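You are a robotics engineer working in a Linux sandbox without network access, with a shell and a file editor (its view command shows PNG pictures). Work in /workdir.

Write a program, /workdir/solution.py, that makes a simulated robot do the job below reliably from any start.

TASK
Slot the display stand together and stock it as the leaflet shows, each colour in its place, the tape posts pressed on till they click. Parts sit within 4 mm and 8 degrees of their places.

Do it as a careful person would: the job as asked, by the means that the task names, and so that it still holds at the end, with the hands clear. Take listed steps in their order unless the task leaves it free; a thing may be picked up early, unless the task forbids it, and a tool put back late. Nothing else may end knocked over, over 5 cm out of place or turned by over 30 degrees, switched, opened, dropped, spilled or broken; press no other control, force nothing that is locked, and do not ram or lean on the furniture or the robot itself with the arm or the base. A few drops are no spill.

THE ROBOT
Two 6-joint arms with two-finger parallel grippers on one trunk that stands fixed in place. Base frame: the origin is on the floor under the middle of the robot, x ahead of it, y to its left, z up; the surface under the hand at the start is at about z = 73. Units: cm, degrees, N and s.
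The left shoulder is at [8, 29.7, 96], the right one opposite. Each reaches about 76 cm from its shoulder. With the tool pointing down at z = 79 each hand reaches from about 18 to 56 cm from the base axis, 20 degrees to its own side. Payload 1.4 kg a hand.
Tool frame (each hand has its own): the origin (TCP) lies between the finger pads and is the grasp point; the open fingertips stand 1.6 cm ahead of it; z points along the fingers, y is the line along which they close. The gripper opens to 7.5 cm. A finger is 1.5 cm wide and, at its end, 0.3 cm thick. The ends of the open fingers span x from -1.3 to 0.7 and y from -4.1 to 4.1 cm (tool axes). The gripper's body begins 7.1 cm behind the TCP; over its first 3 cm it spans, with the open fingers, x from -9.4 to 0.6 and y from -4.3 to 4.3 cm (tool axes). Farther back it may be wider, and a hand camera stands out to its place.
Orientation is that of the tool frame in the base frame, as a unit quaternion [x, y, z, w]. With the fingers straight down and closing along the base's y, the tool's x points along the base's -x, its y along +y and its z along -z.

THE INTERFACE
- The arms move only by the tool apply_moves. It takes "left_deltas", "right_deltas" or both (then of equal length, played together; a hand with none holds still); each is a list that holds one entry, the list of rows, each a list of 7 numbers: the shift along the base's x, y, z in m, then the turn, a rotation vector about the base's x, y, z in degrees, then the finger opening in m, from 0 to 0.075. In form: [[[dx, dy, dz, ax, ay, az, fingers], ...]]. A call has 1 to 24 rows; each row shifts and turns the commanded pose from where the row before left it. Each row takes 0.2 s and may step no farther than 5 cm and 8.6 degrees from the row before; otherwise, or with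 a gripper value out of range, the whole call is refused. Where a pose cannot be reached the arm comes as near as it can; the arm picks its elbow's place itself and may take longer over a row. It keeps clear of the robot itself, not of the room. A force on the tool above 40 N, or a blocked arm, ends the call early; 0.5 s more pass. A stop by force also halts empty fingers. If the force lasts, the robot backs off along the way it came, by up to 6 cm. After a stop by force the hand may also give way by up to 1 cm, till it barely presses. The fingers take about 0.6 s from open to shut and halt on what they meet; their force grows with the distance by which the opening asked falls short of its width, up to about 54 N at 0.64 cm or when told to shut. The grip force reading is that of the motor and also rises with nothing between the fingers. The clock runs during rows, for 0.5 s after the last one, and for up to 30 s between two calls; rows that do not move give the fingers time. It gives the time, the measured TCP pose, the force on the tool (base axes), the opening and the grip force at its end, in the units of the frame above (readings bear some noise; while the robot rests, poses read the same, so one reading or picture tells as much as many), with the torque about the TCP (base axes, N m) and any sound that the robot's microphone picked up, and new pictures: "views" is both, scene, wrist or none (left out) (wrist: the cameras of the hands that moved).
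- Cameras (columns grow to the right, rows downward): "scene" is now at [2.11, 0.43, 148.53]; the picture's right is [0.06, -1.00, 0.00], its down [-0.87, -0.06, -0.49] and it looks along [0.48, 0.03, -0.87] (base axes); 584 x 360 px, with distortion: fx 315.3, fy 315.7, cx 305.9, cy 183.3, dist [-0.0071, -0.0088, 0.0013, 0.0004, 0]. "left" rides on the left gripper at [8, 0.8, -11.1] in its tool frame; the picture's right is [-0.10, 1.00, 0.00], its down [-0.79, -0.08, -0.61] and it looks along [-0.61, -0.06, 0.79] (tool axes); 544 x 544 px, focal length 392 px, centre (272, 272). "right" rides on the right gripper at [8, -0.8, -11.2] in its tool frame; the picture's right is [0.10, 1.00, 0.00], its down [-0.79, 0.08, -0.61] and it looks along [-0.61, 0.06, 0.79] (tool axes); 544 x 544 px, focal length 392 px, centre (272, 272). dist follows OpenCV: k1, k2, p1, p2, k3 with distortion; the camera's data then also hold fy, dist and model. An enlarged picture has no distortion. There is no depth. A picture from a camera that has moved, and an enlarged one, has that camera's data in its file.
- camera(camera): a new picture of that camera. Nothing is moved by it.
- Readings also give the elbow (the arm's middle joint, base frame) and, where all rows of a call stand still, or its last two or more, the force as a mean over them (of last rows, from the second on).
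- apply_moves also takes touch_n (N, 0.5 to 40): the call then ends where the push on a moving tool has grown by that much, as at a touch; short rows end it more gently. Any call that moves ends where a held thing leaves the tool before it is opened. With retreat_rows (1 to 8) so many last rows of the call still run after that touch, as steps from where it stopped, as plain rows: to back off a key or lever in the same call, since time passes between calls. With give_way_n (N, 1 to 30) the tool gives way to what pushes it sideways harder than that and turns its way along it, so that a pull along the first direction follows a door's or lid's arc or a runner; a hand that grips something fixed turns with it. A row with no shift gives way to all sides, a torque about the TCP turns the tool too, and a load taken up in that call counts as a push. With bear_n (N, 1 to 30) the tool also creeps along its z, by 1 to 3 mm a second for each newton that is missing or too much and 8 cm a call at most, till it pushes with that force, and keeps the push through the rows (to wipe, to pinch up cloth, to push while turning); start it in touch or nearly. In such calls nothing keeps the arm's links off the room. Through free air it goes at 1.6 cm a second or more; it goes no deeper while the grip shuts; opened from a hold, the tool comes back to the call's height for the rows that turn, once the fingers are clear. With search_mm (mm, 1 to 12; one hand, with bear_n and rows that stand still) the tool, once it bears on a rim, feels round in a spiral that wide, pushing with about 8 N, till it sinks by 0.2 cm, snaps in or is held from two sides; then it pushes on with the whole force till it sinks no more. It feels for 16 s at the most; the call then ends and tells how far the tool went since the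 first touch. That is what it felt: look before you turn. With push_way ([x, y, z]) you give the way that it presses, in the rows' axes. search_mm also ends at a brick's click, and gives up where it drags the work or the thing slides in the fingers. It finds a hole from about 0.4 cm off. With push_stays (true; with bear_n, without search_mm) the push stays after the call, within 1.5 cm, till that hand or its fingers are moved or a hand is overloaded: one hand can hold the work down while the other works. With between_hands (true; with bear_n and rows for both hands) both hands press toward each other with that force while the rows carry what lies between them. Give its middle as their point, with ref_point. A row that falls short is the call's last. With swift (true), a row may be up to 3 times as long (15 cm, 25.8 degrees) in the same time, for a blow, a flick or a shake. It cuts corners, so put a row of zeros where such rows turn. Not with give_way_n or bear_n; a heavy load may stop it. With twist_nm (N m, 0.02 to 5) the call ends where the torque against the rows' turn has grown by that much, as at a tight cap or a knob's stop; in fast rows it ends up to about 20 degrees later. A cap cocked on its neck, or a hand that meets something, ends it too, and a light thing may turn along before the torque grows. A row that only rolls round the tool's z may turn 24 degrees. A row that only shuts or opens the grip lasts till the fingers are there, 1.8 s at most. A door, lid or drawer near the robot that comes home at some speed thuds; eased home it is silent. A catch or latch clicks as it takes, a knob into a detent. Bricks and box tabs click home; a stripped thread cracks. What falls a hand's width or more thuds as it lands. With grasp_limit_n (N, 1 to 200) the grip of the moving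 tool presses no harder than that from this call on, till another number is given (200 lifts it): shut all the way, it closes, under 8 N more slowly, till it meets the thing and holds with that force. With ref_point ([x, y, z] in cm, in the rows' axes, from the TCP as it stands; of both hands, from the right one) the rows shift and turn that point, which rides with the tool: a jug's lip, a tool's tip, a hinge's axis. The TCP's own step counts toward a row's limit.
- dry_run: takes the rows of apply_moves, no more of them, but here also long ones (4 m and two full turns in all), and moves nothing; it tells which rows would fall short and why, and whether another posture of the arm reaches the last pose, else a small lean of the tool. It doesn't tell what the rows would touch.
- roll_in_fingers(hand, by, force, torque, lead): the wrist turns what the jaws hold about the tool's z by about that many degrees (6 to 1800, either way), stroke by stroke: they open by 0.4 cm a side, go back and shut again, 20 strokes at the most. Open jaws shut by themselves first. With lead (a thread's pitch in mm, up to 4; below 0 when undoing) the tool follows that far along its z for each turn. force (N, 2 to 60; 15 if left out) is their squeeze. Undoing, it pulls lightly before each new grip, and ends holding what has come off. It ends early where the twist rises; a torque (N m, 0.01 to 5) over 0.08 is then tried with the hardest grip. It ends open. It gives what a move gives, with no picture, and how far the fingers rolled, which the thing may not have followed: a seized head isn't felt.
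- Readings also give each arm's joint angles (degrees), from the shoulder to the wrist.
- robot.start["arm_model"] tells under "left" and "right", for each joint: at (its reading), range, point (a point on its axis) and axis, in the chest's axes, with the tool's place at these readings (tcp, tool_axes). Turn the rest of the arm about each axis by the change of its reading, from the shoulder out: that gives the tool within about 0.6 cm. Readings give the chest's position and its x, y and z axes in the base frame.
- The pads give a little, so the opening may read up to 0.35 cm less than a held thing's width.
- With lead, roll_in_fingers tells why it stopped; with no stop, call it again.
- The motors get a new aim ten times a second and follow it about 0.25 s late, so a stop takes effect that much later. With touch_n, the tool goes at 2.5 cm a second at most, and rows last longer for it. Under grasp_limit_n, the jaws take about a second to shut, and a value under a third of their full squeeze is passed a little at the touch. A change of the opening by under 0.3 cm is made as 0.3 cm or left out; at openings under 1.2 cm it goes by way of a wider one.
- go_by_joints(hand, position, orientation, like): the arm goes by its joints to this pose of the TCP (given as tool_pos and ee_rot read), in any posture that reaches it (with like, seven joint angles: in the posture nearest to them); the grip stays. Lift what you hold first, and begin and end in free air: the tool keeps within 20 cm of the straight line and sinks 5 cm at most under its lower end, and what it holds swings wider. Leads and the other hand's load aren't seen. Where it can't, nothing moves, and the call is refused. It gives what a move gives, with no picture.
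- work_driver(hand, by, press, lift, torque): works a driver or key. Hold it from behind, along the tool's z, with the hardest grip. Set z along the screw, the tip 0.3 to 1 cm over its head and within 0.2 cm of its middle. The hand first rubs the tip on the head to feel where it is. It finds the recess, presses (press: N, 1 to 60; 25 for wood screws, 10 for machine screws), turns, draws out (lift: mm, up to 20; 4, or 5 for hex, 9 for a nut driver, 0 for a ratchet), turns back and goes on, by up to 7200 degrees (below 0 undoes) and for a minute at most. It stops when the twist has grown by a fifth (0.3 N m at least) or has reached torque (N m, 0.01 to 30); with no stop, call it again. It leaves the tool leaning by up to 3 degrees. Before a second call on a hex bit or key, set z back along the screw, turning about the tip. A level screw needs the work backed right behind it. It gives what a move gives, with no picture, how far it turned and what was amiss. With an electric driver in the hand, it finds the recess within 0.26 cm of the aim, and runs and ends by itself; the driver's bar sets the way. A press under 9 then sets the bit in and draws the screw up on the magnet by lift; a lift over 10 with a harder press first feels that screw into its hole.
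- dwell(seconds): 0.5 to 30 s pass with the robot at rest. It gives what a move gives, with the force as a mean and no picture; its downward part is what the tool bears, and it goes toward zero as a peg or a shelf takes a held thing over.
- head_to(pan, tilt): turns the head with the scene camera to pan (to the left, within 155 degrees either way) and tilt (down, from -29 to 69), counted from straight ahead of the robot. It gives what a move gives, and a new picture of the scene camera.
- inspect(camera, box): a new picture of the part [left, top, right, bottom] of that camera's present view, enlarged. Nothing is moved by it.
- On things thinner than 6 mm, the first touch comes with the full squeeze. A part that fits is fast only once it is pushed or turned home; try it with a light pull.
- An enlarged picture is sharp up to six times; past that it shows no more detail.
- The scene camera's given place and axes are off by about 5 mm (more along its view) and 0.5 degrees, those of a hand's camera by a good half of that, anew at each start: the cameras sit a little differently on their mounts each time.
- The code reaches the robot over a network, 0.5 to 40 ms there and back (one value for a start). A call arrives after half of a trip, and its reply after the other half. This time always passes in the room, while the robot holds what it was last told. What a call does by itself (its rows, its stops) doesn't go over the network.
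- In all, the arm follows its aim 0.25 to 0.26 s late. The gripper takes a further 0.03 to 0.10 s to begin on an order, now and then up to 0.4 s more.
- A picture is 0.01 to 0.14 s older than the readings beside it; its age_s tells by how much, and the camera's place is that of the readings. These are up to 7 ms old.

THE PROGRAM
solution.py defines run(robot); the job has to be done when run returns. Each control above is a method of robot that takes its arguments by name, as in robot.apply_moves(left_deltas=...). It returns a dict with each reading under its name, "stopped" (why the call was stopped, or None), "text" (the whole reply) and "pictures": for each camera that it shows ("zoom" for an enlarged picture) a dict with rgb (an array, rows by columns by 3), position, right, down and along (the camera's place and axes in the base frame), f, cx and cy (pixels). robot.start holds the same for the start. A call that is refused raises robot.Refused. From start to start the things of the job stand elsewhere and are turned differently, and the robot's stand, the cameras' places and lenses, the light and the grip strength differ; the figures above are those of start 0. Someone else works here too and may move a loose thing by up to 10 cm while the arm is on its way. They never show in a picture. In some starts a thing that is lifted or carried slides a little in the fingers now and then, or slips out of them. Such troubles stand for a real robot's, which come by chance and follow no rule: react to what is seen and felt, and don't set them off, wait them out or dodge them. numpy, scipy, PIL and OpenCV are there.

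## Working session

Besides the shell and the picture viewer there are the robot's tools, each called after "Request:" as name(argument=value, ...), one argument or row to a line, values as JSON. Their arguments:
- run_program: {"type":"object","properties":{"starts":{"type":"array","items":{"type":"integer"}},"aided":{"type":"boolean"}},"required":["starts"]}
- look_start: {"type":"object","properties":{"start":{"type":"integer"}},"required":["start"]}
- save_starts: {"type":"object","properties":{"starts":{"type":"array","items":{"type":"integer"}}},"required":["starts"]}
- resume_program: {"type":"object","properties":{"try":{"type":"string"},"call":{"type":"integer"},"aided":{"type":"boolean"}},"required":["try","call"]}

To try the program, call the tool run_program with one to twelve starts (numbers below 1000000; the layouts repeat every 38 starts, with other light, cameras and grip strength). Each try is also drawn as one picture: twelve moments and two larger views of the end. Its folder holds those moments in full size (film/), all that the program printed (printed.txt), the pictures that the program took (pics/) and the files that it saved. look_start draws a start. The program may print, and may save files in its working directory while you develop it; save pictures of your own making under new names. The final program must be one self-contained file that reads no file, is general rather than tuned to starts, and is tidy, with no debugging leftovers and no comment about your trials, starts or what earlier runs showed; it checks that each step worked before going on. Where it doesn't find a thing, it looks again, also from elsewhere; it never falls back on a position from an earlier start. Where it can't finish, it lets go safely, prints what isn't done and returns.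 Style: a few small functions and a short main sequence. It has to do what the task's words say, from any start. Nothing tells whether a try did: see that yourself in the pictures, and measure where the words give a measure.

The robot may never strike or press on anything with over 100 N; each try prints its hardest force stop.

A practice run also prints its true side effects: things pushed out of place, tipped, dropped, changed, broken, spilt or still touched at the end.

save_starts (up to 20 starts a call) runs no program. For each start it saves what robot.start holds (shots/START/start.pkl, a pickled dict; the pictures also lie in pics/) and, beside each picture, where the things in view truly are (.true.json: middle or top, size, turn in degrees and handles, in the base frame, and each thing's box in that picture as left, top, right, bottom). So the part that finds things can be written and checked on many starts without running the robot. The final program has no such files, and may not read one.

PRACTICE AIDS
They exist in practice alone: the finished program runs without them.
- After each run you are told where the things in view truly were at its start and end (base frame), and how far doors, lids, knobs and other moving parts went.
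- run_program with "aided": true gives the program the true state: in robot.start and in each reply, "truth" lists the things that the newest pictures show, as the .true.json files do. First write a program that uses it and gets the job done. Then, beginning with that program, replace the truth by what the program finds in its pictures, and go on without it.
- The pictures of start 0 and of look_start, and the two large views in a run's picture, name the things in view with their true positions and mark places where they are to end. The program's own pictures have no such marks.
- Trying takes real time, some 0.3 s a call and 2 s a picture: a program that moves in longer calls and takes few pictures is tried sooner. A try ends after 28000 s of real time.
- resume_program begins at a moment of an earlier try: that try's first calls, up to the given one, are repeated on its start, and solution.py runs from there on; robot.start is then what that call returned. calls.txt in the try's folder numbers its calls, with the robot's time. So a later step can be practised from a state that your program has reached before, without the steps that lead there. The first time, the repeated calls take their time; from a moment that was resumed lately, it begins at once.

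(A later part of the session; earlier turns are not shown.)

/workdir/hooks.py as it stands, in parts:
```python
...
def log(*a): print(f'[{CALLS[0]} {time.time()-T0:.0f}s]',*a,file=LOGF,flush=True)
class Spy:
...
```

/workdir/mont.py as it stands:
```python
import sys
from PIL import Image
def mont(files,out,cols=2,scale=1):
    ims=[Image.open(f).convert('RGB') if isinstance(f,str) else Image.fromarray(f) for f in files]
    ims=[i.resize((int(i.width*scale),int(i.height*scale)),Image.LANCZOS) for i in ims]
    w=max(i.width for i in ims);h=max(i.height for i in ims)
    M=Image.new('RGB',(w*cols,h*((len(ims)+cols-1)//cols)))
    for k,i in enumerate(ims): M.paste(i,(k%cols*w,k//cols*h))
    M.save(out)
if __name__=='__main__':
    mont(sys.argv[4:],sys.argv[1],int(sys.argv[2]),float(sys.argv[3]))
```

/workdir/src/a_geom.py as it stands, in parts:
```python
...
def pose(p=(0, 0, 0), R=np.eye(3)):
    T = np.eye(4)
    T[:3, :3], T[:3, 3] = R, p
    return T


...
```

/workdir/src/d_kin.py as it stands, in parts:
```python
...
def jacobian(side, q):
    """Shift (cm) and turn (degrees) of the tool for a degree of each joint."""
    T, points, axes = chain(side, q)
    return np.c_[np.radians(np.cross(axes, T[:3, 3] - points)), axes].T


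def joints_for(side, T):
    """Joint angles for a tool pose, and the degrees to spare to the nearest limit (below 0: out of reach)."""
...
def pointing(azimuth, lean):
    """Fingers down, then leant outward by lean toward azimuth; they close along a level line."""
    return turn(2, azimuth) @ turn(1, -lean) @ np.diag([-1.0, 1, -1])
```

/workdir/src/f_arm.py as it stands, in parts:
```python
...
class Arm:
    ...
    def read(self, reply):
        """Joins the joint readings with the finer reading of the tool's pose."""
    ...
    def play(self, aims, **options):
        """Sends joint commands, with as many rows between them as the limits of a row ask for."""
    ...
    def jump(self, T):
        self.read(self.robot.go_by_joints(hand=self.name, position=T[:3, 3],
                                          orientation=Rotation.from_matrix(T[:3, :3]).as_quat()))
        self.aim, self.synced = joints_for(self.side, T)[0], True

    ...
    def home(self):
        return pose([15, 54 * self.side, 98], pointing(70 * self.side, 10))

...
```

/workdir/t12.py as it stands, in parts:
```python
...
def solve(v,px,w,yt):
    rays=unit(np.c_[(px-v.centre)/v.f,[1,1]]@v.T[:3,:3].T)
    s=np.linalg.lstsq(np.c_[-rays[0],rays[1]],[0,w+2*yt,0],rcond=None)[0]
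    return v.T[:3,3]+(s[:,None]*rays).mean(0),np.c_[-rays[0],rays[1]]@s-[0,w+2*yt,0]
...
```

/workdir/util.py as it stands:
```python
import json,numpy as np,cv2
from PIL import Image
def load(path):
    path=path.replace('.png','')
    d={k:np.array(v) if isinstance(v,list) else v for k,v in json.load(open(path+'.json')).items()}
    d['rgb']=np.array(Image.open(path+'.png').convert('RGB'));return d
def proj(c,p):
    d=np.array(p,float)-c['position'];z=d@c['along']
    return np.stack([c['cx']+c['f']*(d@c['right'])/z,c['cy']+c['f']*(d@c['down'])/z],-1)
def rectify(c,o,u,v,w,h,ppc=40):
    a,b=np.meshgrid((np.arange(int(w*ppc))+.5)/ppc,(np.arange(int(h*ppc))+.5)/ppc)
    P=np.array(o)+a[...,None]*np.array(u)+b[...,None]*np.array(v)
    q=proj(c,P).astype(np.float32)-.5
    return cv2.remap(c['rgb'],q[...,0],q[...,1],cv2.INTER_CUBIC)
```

```bash
cd /workdir; cat src/h_bench.py src/i_plan.py src/j_pick.py
```

```text
# ---------------------------------------------------------------- the bench: what stands where

class Bench:
    """All places are kept in the frame of the scene camera, which is levelled on the base and then stays still."""

    def __init__(self, robot):
        self.robot, self.kit = robot, make_kit()
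        self.base, self.header = self.kit[0], self.kit[-1]
        self.rack = Part("rack", block_shape((105, 120, 112), 9, 7.5, 3), 180)
        self.left, self.right = self.arms = Arm(robot, 1), Arm(robot, -1)
        for arm in self.arms:
            arm.jump(arm.home())
        picture = robot.head_to(pan=0, tilt=56)["pictures"]["scene"]
        self.gain = mat_gain(from_above([View(picture)], TABLE))
        self.eye, self.size = View(picture, self.gain), np.array(picture["rgb"].shape[1::-1])
        self.clutter, self.mat = [], None

    def parts(self, *kinds):
        return [part for part in self.kit if part.kind in kinds]

    def placed(self):
        """All that stands somewhere."""
        held = [arm.held for arm in self.arms]
        return [part for part in self.kit + [self.rack] if part.T is not None and part not in held]

    def bodies(self, without=()):
        return [part.body() for part in self.placed() if part not in without]

    def room(self, without=()):
        return Room(self.bodies(without), self.clutter)

    def other(self, arm):
        return self.right if arm is self.left else self.left

    def room_for(self, arm, without=()):
        """The room with the other arm in it."""
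        other = self.other(arm)
        return Room(self.bodies(without) + other.load(), self.clutter, arm_balls(other.side, other.q, other.width) + [0, 0, 0, 1.5])

    def photograph(self, points, zoom):
        """Enlarged pictures of the scene camera that show all these points."""
        pixels, size, views = self.eye.pixels(np.array(points, float)).clip(0, self.size), self.size // zoom, []
        low = np.minimum(pixels.min(0), pixels.mean(0) - size / 2).clip(0, self.size - size)
        high = np.maximum(pixels.max(0), low + size)
        count = np.ceil((high - low - 8) / (size - 8) - 1e-6).astype(int)
        for left in np.linspace(low[0], high[0] - size[0], count[0]):
            for top in np.linspace(low[1], high[1] - size[1], count[1]):
                box = [int(left), int(top), int(left + size[0]), int(top + size[1])]
                views.append(View(self.robot.inspect(camera="scene", box=box)["pictures"]["zoom"], self.gain))
                views[-1].T = self.eye.T
        return views

    def whole_table(self):
        return self.photograph([(x, y, z) for x, z in ((18, 73), (84, 73), (84, 94)) for y in (-58, 48)], 3)

    def level(self, views):
        fit = Fit(views, [self.base.body()], self.base.T[:3, 3], doubt(0.7, 0.7))
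        seen = fit.motion @ self.base.T
        self.base.T = pose([*seen[:2, 3], TABLE], rot(Z, yaw_of(seen)))
        self.eye.T = self.base.T @ inv(seen) @ self.eye.T
        for view in views:
            view.T = self.eye.T

    def survey(self):
        """Finds the whole kit as it lies at the start."""
        views = self.whole_table()
        self.base.T = find(views, self.base, [])
        if self.base.T is None:
            return False
        self.base.seated = True
        self.level(views)
        for part in self.parts("shelf") + [self.header] + self.parts("stamp", "jar", "roll", "post")[::-1]:
            part.T = find(views, part, [other for other in self.placed() if other is not part])
            if part is self.header and part.T is not None:
                self.find_rack(views)
        self.map_clutter(views)
        return all(part.T is not None for part in self.kit)

    def find_rack(self, views):
        self.rack.T = self.header.T @ pose((0.4, 5, -0.6))
        for side, y in zip(self.parts("side"), (5, 10)):
            side.T = self.header.T @ pose((0, y, 0))
        for side in self.parts("side"):
            fit = Fit(views, [side.body()], side.T[:3, 3], doubt([0.5, 0.3, 0], [1, 0, 0.5]), self.bodies([side]))
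            side.T = fit.motion @ side.T if fit.match > 0.45 else None

    def map_clutter(self, views):
        """Maps the mat, and what covers it without belonging to the kit: low things, and the leaflet at the back."""
        bare = (likeness(from_above(views, TABLE), MAT, light=1.2) > 0.5).astype(np.uint8)
        labels, sizes = cv2.connectedComponentsWithStats(cv2.morphologyEx(bare, cv2.MORPH_OPEN, np.ones((5, 5))))[1:3]
        cells = np.argwhere(np.isin(labels, 1 + np.nonzero(sizes[1:, -1] > 40 / CELL ** 2)[0]))
        self.mat = cv2.fillConvexPoly(0 * bare, cv2.convexHull(cells[:, ::-1].astype(np.int32)), 1)
        strange = cv2.erode(self.mat, np.ones((5, 5))) * (1 - bare)
        for part in self.placed():
            shade = [self.eye.on_level(pixel, TABLE)[:2] for pixel in
                     self.eye.pixels(apply(part.T, corners(part.low - 0.4, part.high + 0.4)))]
            cv2.fillConvexPoly(strange, cv2.convexHull(((shade - GRID[0, 0]) / CELL)[:, ::-1].astype(np.int32)), 0)
        strange = cv2.morphologyEx(strange, cv2.MORPH_OPEN, np.ones((5, 5)))
        behind = (GRID[..., 0] > self.base.T[0, 3] + 10).astype(np.uint8)
        self.clutter = [(CELL * cv2.distanceTransform(1 - cells, cv2.DIST_L2, 5), top)
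                        for cells, top in ((strange, TABLE + 6), (strange * behind, TABLE + 32))]

    def travel(self, arm, T, without=()):
        """Takes the hand through free air to T."""
        if not arm.synced:
            arm.jump(chain(arm.side, arm.q)[0])
        arm.local = np.eye(4)
        way, shortfall = route(arm, arm.joints(T), self.room_for(arm, without))
        if shortfall > 2.5:
            raise Trouble("no free way")
        for corner in way:
            arm.follow(leg(arm.side, arm.q, corner, 2.5), learn=corner is way[-1])

    def park(self, arm):
        if np.linalg.norm(arm.hand()[:3, 3] - arm.home()[:3, 3]) > 6:
            self.travel(arm, arm.home())

    def calibrate(self, arm):
        """Lets the hand camera see its fingertips, and then the table from several places."""
        for azimuth, lean in ((20, 62), (0, 70), (-20, 66), (40, 50)):
            self.travel(arm, pose([36, (30 + azimuth / 4) * arm.side, 103], pointing(azimuth * arm.side, lean)))
            if arm.find_fingertips():
                break
        seen, middle = 0, self.base.T[:3, 3]
        for azimuth, back, lean in ((20, 20, 12), (45, 24, 20), (-5, 22, 18), (30, 28, 25), (10, 14, 10)):
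            spot = middle * [1, 1, 0] + [0, 6 * arm.side, 94] - rot(Z, -azimuth * arm.side) @ X * back
            T = pose(spot, pointing(-azimuth * arm.side, lean))
            if seen < 3 and joints_for(arm.side, T)[1] > 5 and self.room().clearance(arm.side, arm.joints(T), 7.5) > 3:
                self.travel(arm, T)
                if not seen:
                    arm.gain = 1.0
                    arm.gain = mat_gain(arm.view().rgb)
                seen += arm.sight([arm.view()], self.bodies())
        self.park(arm)
        return seen > 0
# ---------------------------------------------------------------- choosing grasps and places

GRIPS = {"side": [(2.9, 0, 4.6)], "header": [(0, 0, 3.1), (-3, 0, 3.1), (-6, 0, 3.1)], "shelf": [(0, 0, 0.05)],
         "post": [(0, 0, 0.6)], "roll": [(0, 0, 0.25)], "jar": [(0, 0, 1.6)], "stamp": [(0, 0, 0.95)]}
SMALL = ("post", "roll", "jar", "stamp")


def grasp_at(low_tip, lean):
    """The tool's pose with the fingers' ends at this point, their lower corner at its height."""
    R = pointing(0, lean)
    return pose(low_tip + 0.7 * np.sin(np.radians(lean)) * Z - R @ FINGER_END, R)


def turns(part):
    return [pose(R=rot(Z, angle)) for angle in range(0, 360, part.period or 15)]


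def ease(arm, T, rise, width, room):
    """1 for a tool pose that is well in reach and clear of the room, below 0 for one that can't be had."""
    q, spare = joints_for(arm.side, T)
    spare = min(spare, joints_for(arm.side, shifted(T, rise * Z))[1]) - 3
    if spare < 0:
        return spare / 25
    return min(1, spare / 25, room.clearance(arm.side, q, width) / 0.9) + spare / 500


class Plan:
    """The best way for one of the arms to take a part from start and to put it at goal."""

    def __init__(self, arms, part, start, goal, room_start, room_goal):
        self.worth, width = -np.inf, 2 * part.high[1]
        for arm, tip, lean in itertools.product(arms, GRIPS[part.kind], range(10, 60, 5)):
            grasp, ends = grasp_at(tip, lean), []
            for T, spare, room in ((goal, 0.7, room_goal), (start, 1.5, room_start)):
                if not ends or ends[0][0] > self.worth:
                    ends.append(max(((ease(arm, T @ turn @ grasp, 3.5, width + spare, room), index)
                                     for index, turn in enumerate(turns(part)))))
            worth = min(ends)[0] + 0.1 * max(ends)[0] * (min(ends)[0] > 0) - lean / 250 - abs(tip[0]) / 40
            if len(ends) == 2 and worth > self.worth:
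                self.worth, self.arm, self.grasp = worth, arm, grasp
                self.turn_goal, self.turn_start = (turns(part)[index] for _, index in ends)


def plan_ahead(bench, part, start, site):
    """The plan for the part once its turn has come, with the base at site."""
    number = bench.kit.index(part)
    bodies = [(other.shape, site @ other.seat) for other in bench.kit[:number]]
    bodies += [other.body() for other in bench.kit[number + 1:] + [bench.rack]
               if part.kind in SMALL or other.kind not in SMALL]
    room = Room(bodies, bench.clutter)
    return Plan(bench.arms, part, start, site @ part.seat, room, room)


def base_track(start, end, corner):
    """Poses of the base on its way, straight or first toward the robot and then sideways."""
    stops = [start] + [shifted(start, X * (end[0, 3] - start[0, 3]))] * corner + [end]
    return [twist(gap(A, B) * share, A[:3, 3]) @ A for A, B in zip(stops, stops[1:])
            for share in np.linspace(0, 1, int(np.linalg.norm(gap(A, B))) + 2)[1:]]


def in_the_way(part, track):
    """Whether the base, or the hands that draw it, would come too near."""
    local = np.array([apply(inv(T), part.T[:3, 3]) for T in track])
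    return np.linalg.norm((abs(local[:, :2]) - [10, 12]).clip(0), axis=1).min() < part.high[0] + 2.2


def choose_track(bench):
    """Where to draw the base so that the arms can fit all the big parts, with little to clear away."""
    start, rim = bench.base.T, bench.base.shape.rows[:, 0] * [1, 1, 0] + 0.5 * Z
    room = bench.room([bench.base] + bench.parts(*SMALL))
    wanted = min(1.8, room.distances(apply(start, rim)).min() - 0.3)
    edge = GRID[..., 0][bench.mat[:, len(GRID[0]) // 2] > 0].min()
    options = [(0.0, [start])]
    for x, y, yaw, corner in itertools.product(np.arange(35, 52, 2.0), range(-12, 13, 2), (-10, 0, 10), (0, 1)):
        track = base_track(start, pose((x, y, TABLE), rot(Z, yaw)), corner)
        overhang = edge - apply(track[-1], rim)[:, 0].min()
        if overhang < 3.5 and room.distances(np.concatenate([apply(T, rim[::3]) for T in track[::-2]])).min() > wanted:
            moved = sum(in_the_way(part, track) for part in bench.parts(*SMALL))
            options.append((0.15 + 0.03 * moved + 0.06 * max(overhang, 0) + abs(yaw) / 200 + 0.02 * corner, track))
    best, chosen = -np.inf, None
    for cost, track in sorted(options, key=lambda option: option[0]):
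        worth = 0.7
        for part in (bench.header, bench.kit[1], bench.kit[5], bench.kit[2]):
            if worth - cost > best:
                worth = min(worth, plan_ahead(bench, part, part.T, track[-1]).worth)
        if worth - cost > best:
            best, chosen = worth - cost, track
    return chosen


def plan_aside(bench, part, track):
    """A plan that brings a small part to a free spot from which it can be fitted later, and that spot."""
    room = bench.room([part])
    inside = CELL * cv2.distanceTransform(bench.mat, cv2.DIST_L2, 5)
    spots = GRID[::4, ::4][inside[::4, ::4] > 3.5]
    spots = np.c_[spots, np.full(len(spots), TABLE)]
    free = np.minimum(room.distances(spots + 0.5 * Z), Room([(bench.base.shape, T) for T in track], []).distances(spots) - 1.2)
    cost = 0.03 * np.linalg.norm(spots - track[-1][:3, 3] + 8 * X, axis=1) - free.clip(max=part.high[0] + 3.5)
    best = None
    for _ in range(25):
        spot = pose(spots[cost.argmin()], track[-1][:3, :3])
        if free[cost.argmin()] < part.high[0] + 1.6:
            break
        cost[np.linalg.norm(spots - spot[:3, 3], axis=1) < 3] = np.inf
        plan = Plan(bench.arms, part, part.T, spot, room, room)
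        worth = min(plan.worth, plan_ahead(bench, part, spot, track[-1]).worth)
        if best is None or worth > best[0] + 0.05:
            best = worth, plan, spot
        if worth > 0.2:
            break
    if best is None or best[1].worth < -0.15:
        raise Trouble("no free spot")
    return best[1:]
# ---------------------------------------------------------------- taking and letting go

def outline(part, T):
    return apply(T, corners(part.low, part.high))


def drawn_back(part, T):
    """From a grasp at T, the pose in which the fingers are clear of the part."""
    if part.kind == "side":
        return shifted(T @ pose((0, 0, -8)), 1.5 * Z)
    return shifted(T, (part.high[2] - GRIPS[part.kind][0][2] + 1.6) * Z)


def look_at(bench, arm, part):
    """Makes sure, with the hand camera, that a loose part is where it is thought to be."""
    views = [arm.view()]
    arm.sight(views, bench.bodies())
    if part.kind in SMALL:
        views = [arm.view(outline(part, part.T))]
    fit = Fit(views, [part.body()], part.middle(), resting_doubt(part, 0.3, 3 if part.kind in SMALL else 1), bench.bodies([part]))
    if fit.match < 0.45:
        raise Trouble(f"the {part.name} isn't where it was")
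    part.T = fit.motion @ part.T


def play_in_hand(arm, part, scale=1.0):
    """How a held part may lie otherwise than thought, as a doubt in base axes."""
    sigma = doubt(np.array([0.25, 0.1, 0.25]) * scale, np.array([1, 3, 1]) * scale)
    return np.kron(np.eye(2), arm.hand()[:3, :3]) @ sigma


def look_at_held(bench, arm, views, scale=1.0):
    part, T = arm.held, arm.hand() @ arm.hold
    fit = Fit(views, [(part.shape, T)], arm.hand()[:3, 3], play_in_hand(arm, part, scale), bench.bodies())
    if fit.match > 0.45:
        arm.hold = inv(arm.hand()) @ fit.motion @ T
    return fit.match > 0.45


def pick(bench, part, plan):
    arm, width = plan.arm, 2 * part.high[1]
    bench.park(bench.other(arm))
    arm.opening = width + 1.5
    bench.travel(arm, drawn_back(part, part.T @ plan.turn_start @ plan.grasp))
    look_at(bench, arm, part)
    grasp = part.T @ plan.turn_start @ plan.grasp
    arm.reach(drawn_back(part, grasp), 0.2)
    arm.reach(grasp, 0.15)
    arm.grip(0)
    if abs(arm.width - width + 0.1) > 0.35:
        raise Trouble(f"missed the {part.name}")
    arm.held, arm.hold = part, inv(arm.hand()) @ part.T @ plan.turn_start @ inv(plan.turn_goal)
    arm.go(shifted(arm.hand(), 5 * Z), 0.5)


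def let_go(bench, arm):
    part = arm.held
    part.T = arm.hand() @ arm.hold
    arm.push(arm.hand(), rows=3)
    arm.held = None
    arm.grip(2 * part.high[1] + (0.8 if part.kind in SMALL else 1.5))
    arm.go(drawn_back(part, arm.hand()), 0.5, learn=False)
```

```bash
cd /workdir; cat src/k_fit_in.py; cat dev.py; cat lg.sh; cat summ.py; python3 summ.py | head -50
```

```text
# ---------------------------------------------------------------- fitting a part in its place

def watching_pose(bench, watcher, target, facing):
    """Where the free hand's camera sees the target well, as nearly as may be along the azimuth facing."""
    room, options = bench.room_for(watcher), []
    for azimuth, slope, distance in itertools.product(range(-90, 91, 10), (42, 52, 62), (23, 27, 31, 36)):
        R = pointing(azimuth, slope - 24)
        eye = target - distance * pointing(azimuth, slope)[:, 2]
        cost = abs(azimuth - facing) / 25 + abs(slope - 52) / 20 + distance / 8
        options.append((cost, pose(eye - R @ watcher.mount[:3, 3], R)))
    for cost, T in sorted(options, key=lambda option: option[0]):
        q, spare = joints_for(watcher.side, T)
        if spare > 6 and room.clearance(watcher.side, q, 7.5) > 3.5:
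            return T
    raise Trouble("no place to watch from")


def mates(bench, part):
    """The points at which a part joins the stand, each with the part that takes it."""
    right, left, white, pink, yellow = bench.kit[1:6]
    if part.kind == "side":
        return [(6.8 * X, bench.base), (-6.8 * X, bench.base)]
    if part.kind in ("shelf", "header"):
        return [(apply(inv(part.seat), side.seat[:3, 3]) * X, side) for side in (right, left)]
    if part.kind == "roll":
        return [(0 * X, bench.parts("post")[bench.parts("roll").index(part)])]
    return [(0 * X, {"post": yellow, "jar": pink, "stamp": white}[part.kind])]


def give(host):
    """How a part of the stand may have moved in its joints: pivot and doubt."""
    if host.kind == "side":
        return apply(host.T, 0.6 * Z), np.kron(np.eye(2), host.T[:3, :3]) @ doubt([0.04, 0.04, 0.02], [1.5, 0, 0.1])
    return host.T[:3, 3], doubt([0.06, 0.25, 0.04], [0.1, 0.3, 0.2 * bool(host.period)])


class Joining:
    """Works the held part into its seat, by what the two hand cameras show."""

    def __init__(self, bench, arm):
        self.bench, self.arm, self.part = bench, arm, arm.held
        self.points, self.hosts = zip(*mates(bench, self.part))

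    def targets(self):
        return np.array([apply(host.T @ inv(host.seat) @ self.part.seat, p) for p, host in zip(self.points, self.hosts)])

    def places(self):
        return apply(self.arm.hand() @ self.arm.hold, self.points)

    def hand_for(self, height, tilt=0 * Z):
        """The hand's pose with the part that high over its seat, tilted about its first point."""
        T, targets = self.bench.base.T @ self.part.seat, self.targets()
        T = shifted(T, (targets - apply(T, self.points)).mean(0))
        return twist(np.r_[height * Z, T[:3, :3] @ tilt], targets[0]) @ T @ inv(self.arm.hold)

    def gauge(self):
        """Measures how far each point is from its seat."""
        bench, arm, views = self.bench, self.arm, []
        stand = [part for part in bench.kit if part.seated]
        for camera in (arm, bench.other(arm)):
            view = camera.view(self.targets() + corners([-4] * 3, [4] * 3) if self.part.kind in SMALL else None)
            arm.mask(view)
            if camera.sight([view], [part.body() for part in stand], arm.load(), slack=0.2):
                views.append(view)
        for host in set(self.hosts) - {bench.base}:
            fit = Fit(views, [host.body()], *give(host), bench.bodies([host]) + arm.load())
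            host.T = fit.motion @ host.T if fit.match > 0.45 else host.T
        if not look_at_held(bench, arm, views) and not look_at_held(bench, arm, views, 2.5):
            raise Trouble(f"can't see the {self.part.name} in the hand")
        return self.places() - self.targets()

    def forces(self, down, sideways):
        return [(place, side - down * Z / len(sideways)) for place, side in zip(self.places(), sideways)]

    def sink(self, count, tilt, down=4.0):
        """Bears down for as long as the part gives way."""
        for _ in range(6):
            before = self.places()[:count, 2].mean()
            height = max(0, before - self.targets()[0, 2] - 0.4)
            self.arm.push(self.hand_for(height, tilt), self.forces(down, np.zeros((count, 3))))
            if self.places()[:count, 2].mean() > before - 0.3:
                break

    def slide(self, errors, stuck):
        """Pushes the stuck points toward their seats, harder and harder, till one drops or has gone past."""
        errors = errors * [1, 1, 0]
        if self.part.kind in ("side", "shelf"):
            along = self.bench.base.T[:3, 0]
            errors -= np.outer((errors @ along).clip(-0.08, 0.08), along)
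        ways, start = -unit(errors) * stuck[:, None], self.places()
        allowed = np.linalg.norm(errors, axis=1) + (0.15 if self.part.kind in SMALL else 0.5)
        for force in np.arange(1.4, 5.7, 0.7):
            self.arm.push(self.arm.hand(), self.forces(3.5, force * ways / stuck.sum()))
            moved = (self.places() - start)[:len(ways)]
            if moved[stuck, 2].min() < -0.25 or ((moved * ways).sum(1) - 0.07 * force > allowed).any():
                break

    def work_in(self, count, tilt, height):
        """Sinks and slides till the first count points are within height of their seats."""
        for _ in range(6):
            self.sink(count, tilt)
            errors = self.gauge()[:count]
            stuck = errors[:, 2] > max(height, errors[:, 2].max() - 0.2)
            if not stuck.any():
                return True
            if np.linalg.norm(errors[:, :2], axis=1).max() > 1.2:
                break
            self.slide(errors, stuck)
        return False


RIMS = {"side": 1.26, "shelf": 1.0, "header": 3.8, "post": 1.0, "roll": 2.6, "jar": 0.6, "stamp": 0.6}


def fit_in(bench, arm):
    part, joining, watcher = arm.held, Joining(bench, arm), bench.other(arm)
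    rim, tilt = RIMS[part.kind], np.array([0, 3.0, 0]) * (part.kind == "side")
    bench.travel(arm, joining.hand_for(rim + 2))
    facing = -70 * watcher.side if part.kind == "side" else -(60 if part.kind in SMALL else 15) * watcher.side
    bench.travel(watcher, watching_pose(bench, watcher, joining.targets().mean(0) + rim * Z, facing))
    for _ in range(3):
        arm.go(joining.hand_for(rim + 1.5), 0.4, learn=False)
        joining.gauge()
        arm.reach(joining.hand_for(rim + 0.7, tilt), 0.12)
        arm.push(joining.hand_for(rim - 0.1, tilt))
        if (not tilt.any() or joining.work_in(1, tilt, 0.9)) and joining.work_in(len(joining.points), 0 * Z, 0.2):
            return
    raise Trouble(f"the {part.name} won't go in")
import json,glob,pickle,time,sys
from PIL import Image
for f in sorted(glob.glob('/workdir/src/*.py')): exec(compile(open(f).read(),f,'exec'))
np.set_printoptions(precision=2,suppress=True,linewidth=190)
sys.path.insert(0,'/workdir')
from util import load
from mont import mont
def draw(view,bodies,others=(),scale=1):
    im=cv2.resize(view.rgb.clip(0,255).astype(np.uint8),None,fx=scale,fy=scale,interpolation=cv2.INTER_CUBIC)
    rows=visible_edges(view,bodies,others)
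    if len(rows):
        s,w,o=edge_search(view,rows,np.zeros(3),3)
        ok=(w*(abs(o)<1.3)).max(1)>.25
        for p,k in zip((view.pixels(rows[:,:3])+.5)*scale-.5,ok):
            cv2.circle(im,tuple(np.rint(p*8).astype(int)),8,(0,255,255) if k else (255,0,0),-1,cv2.LINE_AA,3)
    cs,_=cv2.findContours(cv2.resize(view.free,None,fx=scale,fy=scale),cv2.RETR_LIST,cv2.CHAIN_APPROX_SIMPLE)
    cv2.drawContours(im,cs,-1,(0,0,255),1)
    return im
def rect(view,o,u,v,w,h,ppc=40,grid=True):
    a,b=np.meshgrid(np.arange(int(w*ppc))/ppc,np.arange(int(h*ppc))/ppc)
    im=view.sample(view.rgb,view.pixels(np.array(o)+a[...,None]*np.array(u)+b[...,None]*np.array(v))).clip(0,255).astype(np.uint8)
    if grid:
        for i in range(0,im.shape[1],ppc): im[::6,i]=255 if i//ppc%5==0 else 0
        for i in range(0,im.shape[0],ppc): im[i,::6]=255 if i//ppc%5==0 else 0
    return im
def mkview(d):
    v=View.__new__(View);v.__dict__.update(d);v.rgb=v.rgb.astype(np.float32);v.smooth=cv2.GaussianBlur(v.rgb,(0,0),.8);return v
def refine(make,p0,sets,sd=.15,others=None):
    """parametric shape fit: sets = [(views,T)]"""
    names=list(p0);p=np.array([p0[k] for k in names],float);p00=p.copy();Ts=[T for _,T in sets];n=len(p)
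    for it in range(8):
        sh=make(**dict(zip(names,p)));A=[];B=[];W=[]
        ds=[make(**dict(zip(names,p+1e-4*np.eye(n)[k]))) for k in range(n)]
        for i,((vs,_),T) in enumerate(zip(sets,Ts)):
            for v in vs:
                eye=apply(inv(T),v.T[:3,3]);r0=sh.seen_from(eye)
                rows=visible_edges(v,[(sh,T)],others[i] if others else ())
                if len(rows)<3: continue
                idx=np.linalg.norm(apply(inv(T),rows[:,:3])[:,None]-r0[:,:3],axis=2).argmin(1)
                reach=int(v.f/392*(4,3,2,2,1.5,1,1,1)[it])+2
                s,w,o=edge_search(v,rows,T[:3,3],reach);k=(w*np.exp(-(o/reach)**2)).argmax(1);ar=np.arange(len(k));w,o=w[ar,k],o[ar,k]
                J=np.zeros((len(rows),n+6*len(sets)));J[:,n+6*i:n+6*i+6]=s
                for j,d in enumerate(ds):
                    r1=d.seen_from(eye)
                    if len(r1)==len(r0): J[:,j]=(((r1-r0)[idx,:3]@T[:3,:3].T)*s[:,:3]).sum(1)/1e-4
                A.append(J);B.append(o);W.append(w*(w>.25)/(1+(o/(reach/3))**2))
        A,B,W=map(np.concatenate,(A,B,W));H=A.T@(A*W[:,None])/.7**2+np.diag([1/sd**2]*n+[.1]*6*len(sets))
        x=np.linalg.solve(H,A.T@(W*B)/.7**2-np.r_[(p-p00)/sd**2,np.zeros(6*len(sets))]);p+=x[:n]
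        Ts=[twist(x[n+6*i:n+6*i+6],T[:3,3])@T for i,T in enumerate(Ts)]
    print(' '.join(f'{k}={a:.3f}({b:.3f})' for k,a,b in zip(names,p,np.sqrt(np.diag(np.linalg.inv(H))))),'rms',np.sqrt((W*B**2).sum()/W.sum()),len(B))
    return make(**dict(zip(names,p))),Ts
#!/bin/bash
# usage: lg.sh rundir [from-pattern]
sed -n "/${2:-PLAN}/,\$p" $1/log.txt | grep -v -E '  fit[0-9]|route' | sed -E 's/^\[([0-9]+) [0-9]+s\]/\1/' | tr -s ' ' | cut -c1-${3:-170}
import json,sys,pickle,glob
for s in range(38):
    th={}
    for c in ['scene','left','right']:
        d=json.load(open(f'shots/{s}/pics/000_{c}.true.json'))
        for t in d['things']:
            th[(t['name'],tuple(t['centre']))]=t
    print('---',s)
    g={}
    for (n,c),t in sorted(th.items()):
        g.setdefault(n,[]).append(f"({c[0]:.0f},{c[1]:.0f},{c[2]:.1f}|{t['yaw']:.0f})" if n in('stand base','stepped side','header sign','stand shelf') else f"({c[0]:.0f},{c[1]:.0f})")
    print('; '.join(f"{n.split()[-1]} {''.join(v)}" for n,v in g.items()))
--- 0
stamp (30,15)(32,36)(37,17); jar (30,23)(31,8)(33,29); sign (56,23,76.4|12); base (52,4,73.9|-90); shelf (49,-19,73.5|0)(50,-12,74.0|0)(51,-29,73.5|0); side (54,33,83.5|-78)(55,28,83.5|-78); roll (29,-19)(29,-1)(36,1)
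--- 1
stamp (40,5)(41,10)(49,11); jar (36,13)(41,-8)(46,16); sign (66,13,76.4|5); base (56,-5,73.9|-90); shelf (50,-41,73.5|4)(55,-32,73.5|0)(56,-22,74.0|0); side (65,23,83.5|-85)(66,18,83.5|-85); roll (33,-43)(38,-22)(41,-16)
--- 2
stamp (36,-8)(42,-6)(42,29); jar (35,19)(41,12)(42,22); sign (57,15,76.4|-4); base (56,-5,73.9|-92); shelf (56,-40,73.5|6)(56,-23,74.0|-1)(56,-31,73.5|0); side (58,20,83.5|-94)(59,25,83.5|-94); roll (33,-33)(34,-16)(36,-40)
--- 3
stamp (36,29)(44,25)(46,32); jar (31,23)(37,23)(48,38); sign (63,28,76.4|17); base (52,10,73.9|-90); shelf (48,-7,74.0|-1)(50,-16,73.5|1)(51,-24,73.5|0); side (61,38,83.5|-73)(62,33,83.5|-73); roll (28,-1)(29,-29)(33,11)
--- 4
stamp (29,12)(35,30)(38,38); jar (31,5)(31,40)(37,18); sign (51,28,76.4|0); base (52,10,73.9|-90); shelf (50,-8,74.0|7)(51,-24,73.5|0)(51,-16,73.5|0); side (52,34,83.5|-90)(52,38,83.5|-90); roll (30,-27)(31,-14)(35,10)
--- 5
stamp (46,-19)(47,-1)(49,5); jar (39,16)(40,5)(40,-7); sign (61,11,76.4|-1); base (62,-10,73.9|-90); shelf (60,-46,73.5|2)(61,-29,74.0|-2)(61,-36,73.5|0); side (62,16,83.5|-91)(62,21,83.5|-91); roll (39,-19)(44,-27)(46,-11)
--- 6
stamp (35,20)(37,38)(42,16); jar (35,11)(37,31)(42,7); sign (56,28,76.4|3); base (56,10,73.9|-90); shelf (53,-23,73.5|2)(56,-16,73.5|0)(56,-8,74.0|0); side (56,38,83.5|-87)(57,33,83.5|-87); roll (34,-13)(34,-3)(36,4)
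--- 7
stamp (41,-6)(45,23)(46,10); jar (39,23)(40,9)(40,-26); sign (61,13,76.4|-2); base (62,-6,73.9|-90); shelf (60,-31,73.5|2)(61,-22,74.0|4)(61,-39,73.5|0); side (62,18,83.5|-92)(62,23,83.5|-92); roll (39,-12)(41,-45)(43,-37)
--- 8
stamp (22,14)(26,20)(29,37); jar (28,4)(31,31)(37,32); sign (54,28,76.4|1); base (46,11,73.9|-89); shelf (44,-27,73.5|-8)(45,-18,73.5|-5)(45,-6,74.0|3); side (55,33,83.5|-89)(55,38,83.5|-89); roll (26,-23)(28,-7)(28,-15)
--- 9
stamp (40,16)(41,8)(44,31); jar (36,6)(39,21)(40,-14); sign (64,20,76.4|4); base (56,2,73.9|-91); shelf (56,-35,73.5|-3)(56,-26,73.5|0)(56,-18,74.0|0); side (64,30,83.5|-86)(64,25,83.5|-86); roll (32,-14)(33,-22)(36,-35)
--- 10
stamp (42,18)(43,12)(50,22); jar (42,-10)(44,25)(47,34); sign (66,25,76.4|-5); base (61,4,73.9|-88); shelf (58,-30,73.5|-11)(61,-21,73.5|2)(61,-13,74.0|0); side (67,30,83.5|-95)(67,35,83.5|-95); roll (41,-1)(42,-32)(43,-17)
--- 11
stamp (29,13)(34,4)(39,26); jar (30,-11)(34,-2)(39,17); sign (56,15,76.4|-6); base (52,-6,73.9|-90); shelf (51,-41,73.5|-7)(51,-31,73.5|0)(51,-23,74.0|0); side (57,20,83.5|-96)(58,25,83.5|-96); roll (30,-22)(34,-33)(36,-9)
--- 12
stamp (35,-19)(38,11)(42,20); jar (34,22)(35,-12)(40,29); sign (57,12,76.4|-10); base (56,-6,73.9|-87); shelf (53,-38,73.5|-2)(56,-31,73.5|0)(56,-23,74.0|0); side (59,17,83.5|-100)(60,22,83.5|-100); roll (35,-43)(36,-26)(37,-36)
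--- 13
stamp (34,13)(34,19)(38,25); jar (29,19)(29,-7)(34,31); sign (53,22,76.4|12); base (50,4,73.9|-91); shelf (50,-13,74.0|-1)(51,-30,73.5|6)(51,-21,73.5|0); side (51,32,83.5|-78)(52,27,83.5|-78); roll (31,-27)(34,-14)(36,-6)
--- 14
stamp (48,21)(51,13)(55,21); jar (37,20)(39,-4)(41,26); sign (68,15,76.4|-1); base (60,-4,73.9|-84); shelf (58,-43,73.5|6)(60,-23,74.0|3)(61,-32,73.5|1); side (69,20,83.5|-91)(69,25,83.5|-91); roll (38,-13)(41,-42)(43,-27)
--- 15
stamp (30,16)(37,29)(37,10); jar (30,29)(32,37)(38,4); sign (54,23,76.4|7); base (52,4,73.9|-90); shelf (51,-30,73.5|-3)(51,-21,73.5|0)(51,-13,74.0|0); side (53,33,83.5|-83)(54,28,83.5|-83); roll (28,-31)(35,-13)(37,-4)
--- 16
stamp (46,-17)(46,13)(50,6); jar (40,8)(40,-4)(43,20); sign (65,10,76.4|-5); base (61,-11,73.9|-92); shelf (61,-29,74.0|0)(61,-44,73.5|0)(61,-36,73.5|0); side (66,14,83.5|-95)(67,19,83.5|-95); roll (42,-48)(42,-27)(44,-34)
--- 17
stamp (41,25)(46,24)(49,31); jar (33,3)(34,28)(40,18); sign (61,18,76.4|-11); base (56,-1,73.9|-93); shelf (56,-34,73.5|0)(56,-26,73.5|0)(56,-18,74.0|0); side (63,23,83.5|-101)(64,28,83.5|-101); roll (36,-8)(37,-31)(39,-18)
--- 18
stamp (37,36)(37,13)(43,10); jar (41,22)(42,36)(43,3); sign (57,25,76.4|-3); base (56,4,73.9|-90); shelf (56,-29,73.5|0)(56,-21,73.5|0)(56,-13,74.0|0); side (58,30,83.5|-93)(58,35,83.5|-93); roll (35,1)(37,-19)(39,-29)
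--- 19
stamp (25,3)(30,19)(32,4); jar (24,10)(28,-11)(34,30); sign (48,20,76.4|5); base (46,-0,73.9|-90); shelf (46,-34,73.5|0)(46,-26,73.5|0)(46,-18,74.0|0); side (48,30,83.5|-85)(48,25,83.5|-85); roll (24,-24)(29,-34)(32,-3)
--- 20
stamp (42,16)(45,28)(47,4); jar (39,9)(41,31)(42,4); sign (66,19,76.4|12); base (62,-0,73.9|-90); shelf (60,-18,74.0|3)(61,-27,73.5|1)(61,-34,73.5|0); side (64,28,83.5|-78)(65,24,83.5|-78); roll (41,-25)(42,-13)(43,-38)
--- 21
stamp (24,31)(26,21)(31,37); jar (23,39)(37,19)(59,12); sign (44,26,76.4|3); base (44,3,73.9|-89); shelf (44,-20,73.5|-1)(46,-29,73.5|0)(46,-13,74.0|0); side (44,36,83.5|-87)(44,31,83.5|-87); roll (25,-21)(27,4)(31,-33)
--- 22
stamp (26,32)(28,25)(29,6); jar (30,-2)(32,18)(35,23); sign (54,22,76.4|-6); base (46,4,73.9|-90); shelf (45,-13,74.0|2)(46,-29,73.5|-4)(46,-21,73.5|0); side (55,27,83.5|-96)(56,32,83.5|-96); roll (23,-8)(26,-34)(29,-18)
--- 23
stamp (36,25)(36,11)(46,16); jar (36,20)(38,-6)(38,1); sign (61,16,76.4|-4); base (56,-6,73.9|-90); shelf (54,-31,73.5|-4)(56,-39,73.5|0)(56,-23,74.0|0); side (62,21,83.5|-94)(62,26,83.5|-94); roll (34,-34)(34,-17)(40,-41)
--- 24
stamp (35,4)(41,19)(45,24); jar (35,17)(38,-1)(47,18); sign (62,14,76.4|-8); base (55,-5,73.9|-89); shelf (56,-39,73.5|0)(56,-31,73.5|0)(56,-23,74.0|0); side (63,19,83.5|-98)(64,24,83.5|-98); roll (33,-12)(35,-24)(40,-40)Exception ignored on flushing sys.stdout:
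BrokenPipeError: [Errno 32] Broken pipe
```

View /workdir/start0/pics/000_scene.png

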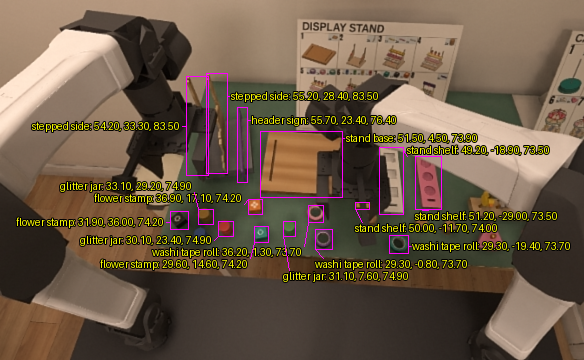

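```bash
cd /workdir; cp solution.py sol_fit1.py; cat > solution.py <<'E'
exec(compile(open('/workdir/hooks.py').read(),'hooks','exec'))
def run(robot):
    r=Spy(robot);a=Arm(r,-1);L=Arm(r,1);L.jump(L.home())
    rng=np.random.default_rng(1);out=[]
    for T in (pose((42,-12,97),pointing(70,30)),pose((36,-20,92),pointing(10,15))):
        a.jump(T);q0=joints_for(-1,T)[0]
        up=np.linalg.solve(jacobian(-1,q0),np.r_[Z,0,0,0]);log('up',up)
        for size,rows in ((0.8,2),(0.8,6),(1.5,2),(1.5,4),(1.5,10),(3,4),(3,10)):
            s=np.where(up>=0,1,-1);back=s*np.maximum(abs(up)*size,size)
            res=[]
            for k in range(8):
                goal=q0+rng.uniform(-.3,.3,6)
                lagb=np.where(s>0,a.lag[1],a.lag[0]);lagf=np.where(s>0,a.lag[0],a.lag[1])
                aims=[goal+back+lagb]*2+[goal+back+lagf]+list(np.linspace(goal+back,goal,rows+1)[1:]+lagf)+[goal+lagf]
                a.play(np.array(aims));res.append(a.q-goal)
            res=np.array(res)[1:];J=jacobian(-1,q0)
            log(size,rows,'mean',res.mean(0),'sd',res.std(0).round(3),'tcp sd',(res@J[:3].T).std(0).round(3).tolist())
E
```

```text
(no output)
```

Request:
run_program(
  starts=[19],
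)

```text
start 19: the program ran to its end; ended at 292 s after 115 calls; force stops 0; side effects: none; picture: runs/027_start19/film.png
truly, at the start (base frame, cm): stand base middle [46.5, -0.5, 73.9], turned -90.0 degrees; stepped side middle [47.9, 29.7, 83.5], turned -85.0 degrees; stepped side middle [48.3, 24.7, 83.5], turned -85.0 degrees; header sign middle [48.2, 19.7, 76.4], turned 5.0 degrees; stand shelf middle [46.2, -26.0, 73.5], turned 0.0 degrees; stand shelf middle [46.2, -34.0, 73.5], turned 0.0 degrees; stand shelf middle [46.2, -18.0, 74.0], turned 0.0 degrees; washi tape roll middle [24.2, -23.8, 73.7], turned -100.0 degrees; flower stamp middle [32.2, 3.6, 74.2], turned -119.0 degrees; washi tape roll middle [28.7, -33.7, 73.7], turned -59.0 degrees; flower stamp middle [25.1, 2.8, 74.2], turned 69.0 degrees; washi tape roll middle [31.8, -2.7, 73.7], turned 168.0 degrees; flower stamp middle [30.0, 18.6, 74.2], turned 79.0 degrees; glitter jar middle [28.3, -11.3, 74.9], turned 34.0 degrees; glitter jar middle [34.4, 30.5, 74.9], turned 14.0 degrees; glitter jar middle [24.2, 9.6, 74.9], turned 33.0 degrees
truly, at the end (base frame, cm): stand base middle [46.5, -0.5, 73.9], turned -90.0 degrees; stepped side middle [47.9, 29.7, 83.5], turned -85.0 degrees; stepped side middle [48.3, 24.7, 83.5], turned -85.0 degrees; header sign middle [48.2, 19.7, 76.4], turned 5.0 degrees; stand shelf middle [46.2, -26.0, 73.5], turned 0.0 degrees; stand shelf middle [46.2, -34.0, 73.5], turned 0.0 degrees; stand shelf middle [46.2, -18.0, 74.0], turned 0.0 degrees; washi tape roll middle [24.2, -23.8, 73.7], turned -100.0 degrees; flower stamp middle [32.2, 3.6, 74.2], turned -119.0 degrees; washi tape roll middle [28.7, -33.7, 73.7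], turned -59.0 degrees; flower stamp middle [25.1, 2.8, 74.2], turned 69.0 degrees; washi tape roll middle [31.8, -2.7, 73.7], turned 168.0 degrees; flower stamp middle [30.0, 18.6, 74.2], turned 79.0 degrees; glitter jar middle [28.3, -11.3, 74.9], turned 34.0 degrees; glitter jar middle [34.4, 30.5, 74.9], turned 14.0 degrees; glitter jar middle [24.2, 9.6, 74.9], turned 33.0 degrees
```

```bash
cd /workdir; cat runs/027_start19/log.txt; tail -22 runs/027_start19/text.txt | cut -c1-900
```

```text
[2 1s] up [ 0.   -0.08 -2.17  2.25 -0.    0.  ]
[10 5s] 0.8 2 mean [-0.14  0.57 -0.47  0.38  0.09 -0.06] sd [0.06 0.17 0.28 0.2  0.07 0.12] tcp sd [0.054, 0.055, 0.034]
[18 11s] 0.8 6 mean [ 0.03  0.54 -0.3   0.04  0.18  0.09] sd [0.1  0.09 0.18 0.15 0.09 0.12] tcp sd [0.033, 0.055, 0.09]
[26 15s] 1.5 2 mean [-0.    0.76 -0.44  0.3   0.14  0.13] sd [0.17 0.1  0.21 0.16 0.12 0.13] tcp sd [0.051, 0.091, 0.065]
[34 21s] 1.5 4 mean [-0.03  0.75 -0.5   0.18  0.07  0.07] sd [0.13 0.19 0.42 0.29 0.11 0.08] tcp sd [0.091, 0.07, 0.095]
[42 29s] 1.5 10 mean [ 0.07  0.54 -0.7   0.46  0.23  0.36] sd [0.09 0.13 0.39 0.31 0.13 0.11] tcp sd [0.052, 0.045, 0.138]
[50 34s] 3 4 mean [-0.2   0.45 -0.53  0.66  0.13  0.25] sd [0.1  0.08 0.1  0.15 0.09 0.09] tcp sd [0.055, 0.075, 0.069]
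[58 42s] 3 10 mean [-0.04  0.47 -0.58  0.46  0.25  0.26] sd [0.08 0.12 0.22 0.23 0.12 0.11] tcp sd [0.019, 0.036, 0.063]
[59 42s] up [-0.   -0.51 -1.76  2.27 -0.   -0.  ]
[67 46s] 0.8 2 mean [-0.14  0.73 -0.33  0.14 -0.01 -0.15] sd [0.06 0.15 0.15 0.1  0.07 0.15] tcp sd [0.058, 0.023, 0.051]
[75 52s] 0.8 6 mean [-0.12  0.72 -0.33  0.14 -0.01 -0.09] sd [0.11 0.14 0.18 0.15 0.06 0.16] tcp sd [0.037, 0.06, 0.043]
[83 56s] 1.5 2 mean [-0.18  0.82 -0.21  0.09 -0.08 -0.11] sd [0.06 0.11 0.14 0.07 0.05 0.11] tcp sd [0.058, 0.054, 0.047]
[91 61s] 1.5 4 mean [-0.1   0.82 -0.35  0.09  0.02 -0.1 ] sd [0.08 0.14 0.17 0.18 0.09 0.07] tcp sd [0.051, 0.03, 0.045]
[99 68s] 1.5 10 mean [-0.05  0.8  -0.12 -0.18 -0.    0.07] sd [0.05 0.13 0.15 0.2  0.08 0.07] tcp sd [0.039, 0.039, 0.061]
[107 73s] 3 4 mean [ 0.13  0.93 -0.24 -0.1   0.08  0.14] sd [0.08 0.16 0.23 0.22 0.08 0.09] tcp sd [0.037, 0.036, 0.066]
[115 79s] 3 10 mean [ 0.14  1.01 -0.23 -0.21  0.02  0.05] sd [0.08 0.24 0.25 0.18 0.11 0.1 ] tcp sd [0.053, 0.059, 0.053]
115 apply_moves {'right_deltas': [[[0.003, -0.005, 0.0309, 2.4904, -1.6719, 0.6205, 0.075], [-0.0002, -0.006, 0.0312, 2.3437, -1.8783, 0.6979, 0.075], [0.0, 0.0, 0.0, 0.0, 0.0, 0.0, 0.075], [-0.0004, 0.0009, -0.0227, -2.0004, 2.7911, -0.7544, 0.075], [-0.0, 0.001, -0.0038, -0.2458, 0.0839, -0.0666, 0.075], [-0.0001, 0.001, -0.0038, -0.2467, 0.0808, -0.0661, 0.075], [-0.0001, 0.001, -0.0038, -0.2476, 0.0777, -0.0655, 0.075], [-0.0002, 0.001, -0.0038, -0.2484, 0.0747, -0.0649, 0.075], [-0.0002, 0.001, -0.0038, -0.2493, 0.0716, -0.0643, 0.075], [-0.0003, 0.001, -0.0038, -0.2501, 0.0685, -0.0637, 0.075], [-0.0003, 0.0009, -0.0038, -0.2508, 0.0654, -0.0631, 0.075], [-0.0004, 0.0009, -0.0038, -0.2516, 0.0623, -0.0625, 0.075], [-0.0004, 0.0009, -0.0038, -0.2523, 0.0592, -0.0619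, 0.075], [-0.0005, 0.0009, -0.0037, -0.253, 0.0561, -0.0612, 0.075], [0.0, 0.0, 0.0, 0.0, 0.0, 0.0, 0.075]]]} 
 clock: 291.7
left_tool_pos: [14.98, 53.97, 97.94]
left_ee_rot: [-0.572, 0.815, 0.052, 0.07]
left_wrist_force: [-0.4, 0.1, 0.1]
left_moment: [0.02, 0.0, 0.04]
left_grip_width: 7.51
left_finger_force: 0.0
left_joint angles: [-69.4, -3.2, 0.0, 106.9, 66.3, 90.3, 0.7]
left_elbow: [6.21, 30.5, 122.39]
right_tool_pos: [36.01, -19.98, 91.54]
right_ee_rot: [-0.085, 0.989, 0.012, 0.124]
right_wrist_force: [-0.6, -1.5, 2.9]
right_moment: [0.03, 0.07, 0.08]
right_grip_width: 7.51
right_finger_force: 0.2
right_joint angles: [18.4, 7.7, 0.0, 110.4, 47.7, 92.1, 8.3]
right_elbow: [11.31, -28.2, 122.2]
right joints allow a turn about the tool's z of: [110.0, -130.0]
chest position: [-0.02, -0.01, 96.01]
chest axes: [[1.0, 0.0, 0.0], [0.0, 1.0, 0.0], [0.0, 0.0, 1.0]]
head pan, tilt: [6.6, 59.9]
```

```bash
cd /workdir; cat > solution.py <<'E'
exec(compile(open('/workdir/hooks.py').read(),'hooks','exec'))
def run(robot):
    r=Spy(robot);a=Arm(r,-1);L=Arm(r,1);L.jump(L.home())
    T=pose((40,-15,94),pointing(30,25));a.jump(T)
    half=np.ptp(a.lag,axis=0)/2;mid=a.lag.mean(0)
    for sign in(1,-1):
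        res=[];a.play(np.array([a.q+mid]*2))
        for A in np.arange(.6,2.3,.1):
            q=a.q.copy();a.play(np.array([q+mid+sign*A*half,q+mid]));res.append(np.r_[A,a.q-q])
        log('pulse',sign,'\n',np.array(res).T)
    for sign in(1,-1):
        res=[];a.play(np.array([a.q+mid]*2));q=a.q.copy()
        for A in np.arange(.3,3.2,.12):
            a.play(np.array([q+mid+sign*A*np.maximum(half,.8)]));res.append(np.r_[a.q-q])
        log('ramp',sign,'\n',np.array(res).T)
E
```

```text
(no output)
```

Request:
run_program(
  starts=[19],
)

```text
start 19: the program ran to its end; ended at 75 s after 90 calls; force stops 0; side effects: none; picture: runs/028_start19/film.png
truly, at the start (base frame, cm): stand base middle [46.5, -0.5, 73.9], turned -90.0 degrees; stepped side middle [47.9, 29.7, 83.5], turned -85.0 degrees; stepped side middle [48.3, 24.7, 83.5], turned -85.0 degrees; header sign middle [48.2, 19.7, 76.4], turned 5.0 degrees; stand shelf middle [46.2, -26.0, 73.5], turned 0.0 degrees; stand shelf middle [46.2, -34.0, 73.5], turned 0.0 degrees; stand shelf middle [46.2, -18.0, 74.0], turned 0.0 degrees; washi tape roll middle [24.2, -23.8, 73.7], turned -100.0 degrees; flower stamp middle [32.2, 3.6, 74.2], turned -119.0 degrees; washi tape roll middle [28.7, -33.7, 73.7], turned -59.0 degrees; flower stamp middle [25.1, 2.8, 74.2], turned 69.0 degrees; washi tape roll middle [31.8, -2.7, 73.7], turned 168.0 degrees; flower stamp middle [30.0, 18.6, 74.2], turned 79.0 degrees; glitter jar middle [28.3, -11.3, 74.9], turned 34.0 degrees; glitter jar middle [34.4, 30.5, 74.9], turned 14.0 degrees; glitter jar middle [24.2, 9.6, 74.9], turned 33.0 degrees
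truly, at the end (base frame, cm): stand base middle [46.5, -0.5, 73.9], turned -90.0 degrees; stepped side middle [47.9, 29.7, 83.5], turned -85.0 degrees; stepped side middle [48.3, 24.7, 83.5], turned -85.0 degrees; header sign middle [48.2, 19.7, 76.4], turned 5.0 degrees; stand shelf middle [46.2, -26.0, 73.5], turned 0.0 degrees; stand shelf middle [46.2, -34.0, 73.5], turned 0.0 degrees; stand shelf middle [46.2, -18.0, 74.0], turned 0.0 degrees; washi tape roll middle [24.2, -23.8, 73.7], turned -100.0 degrees; flower stamp middle [32.2, 3.6, 74.2], turned -119.0 degrees; washi tape roll middle [28.7, -33.7, 73.7], turned -59.0 degrees; flower stamp middle [25.1, 2.8, 74.2], turned 69.0 degrees; washi tape roll middle [31.8, -2.7, 73.7], turned 168.0 degrees; flower stamp middle [30.0, 18.6, 74.2], turned 79.0 degrees; glitter jar middle [28.3, -11.3, 74.9], turned 34.0 degrees; glitter jar middle [34.4, 30.5, 74.9], turned 14.0 degrees; glitter jar middle [24.2, 9.6, 74.9], turned 33.0 degrees
```

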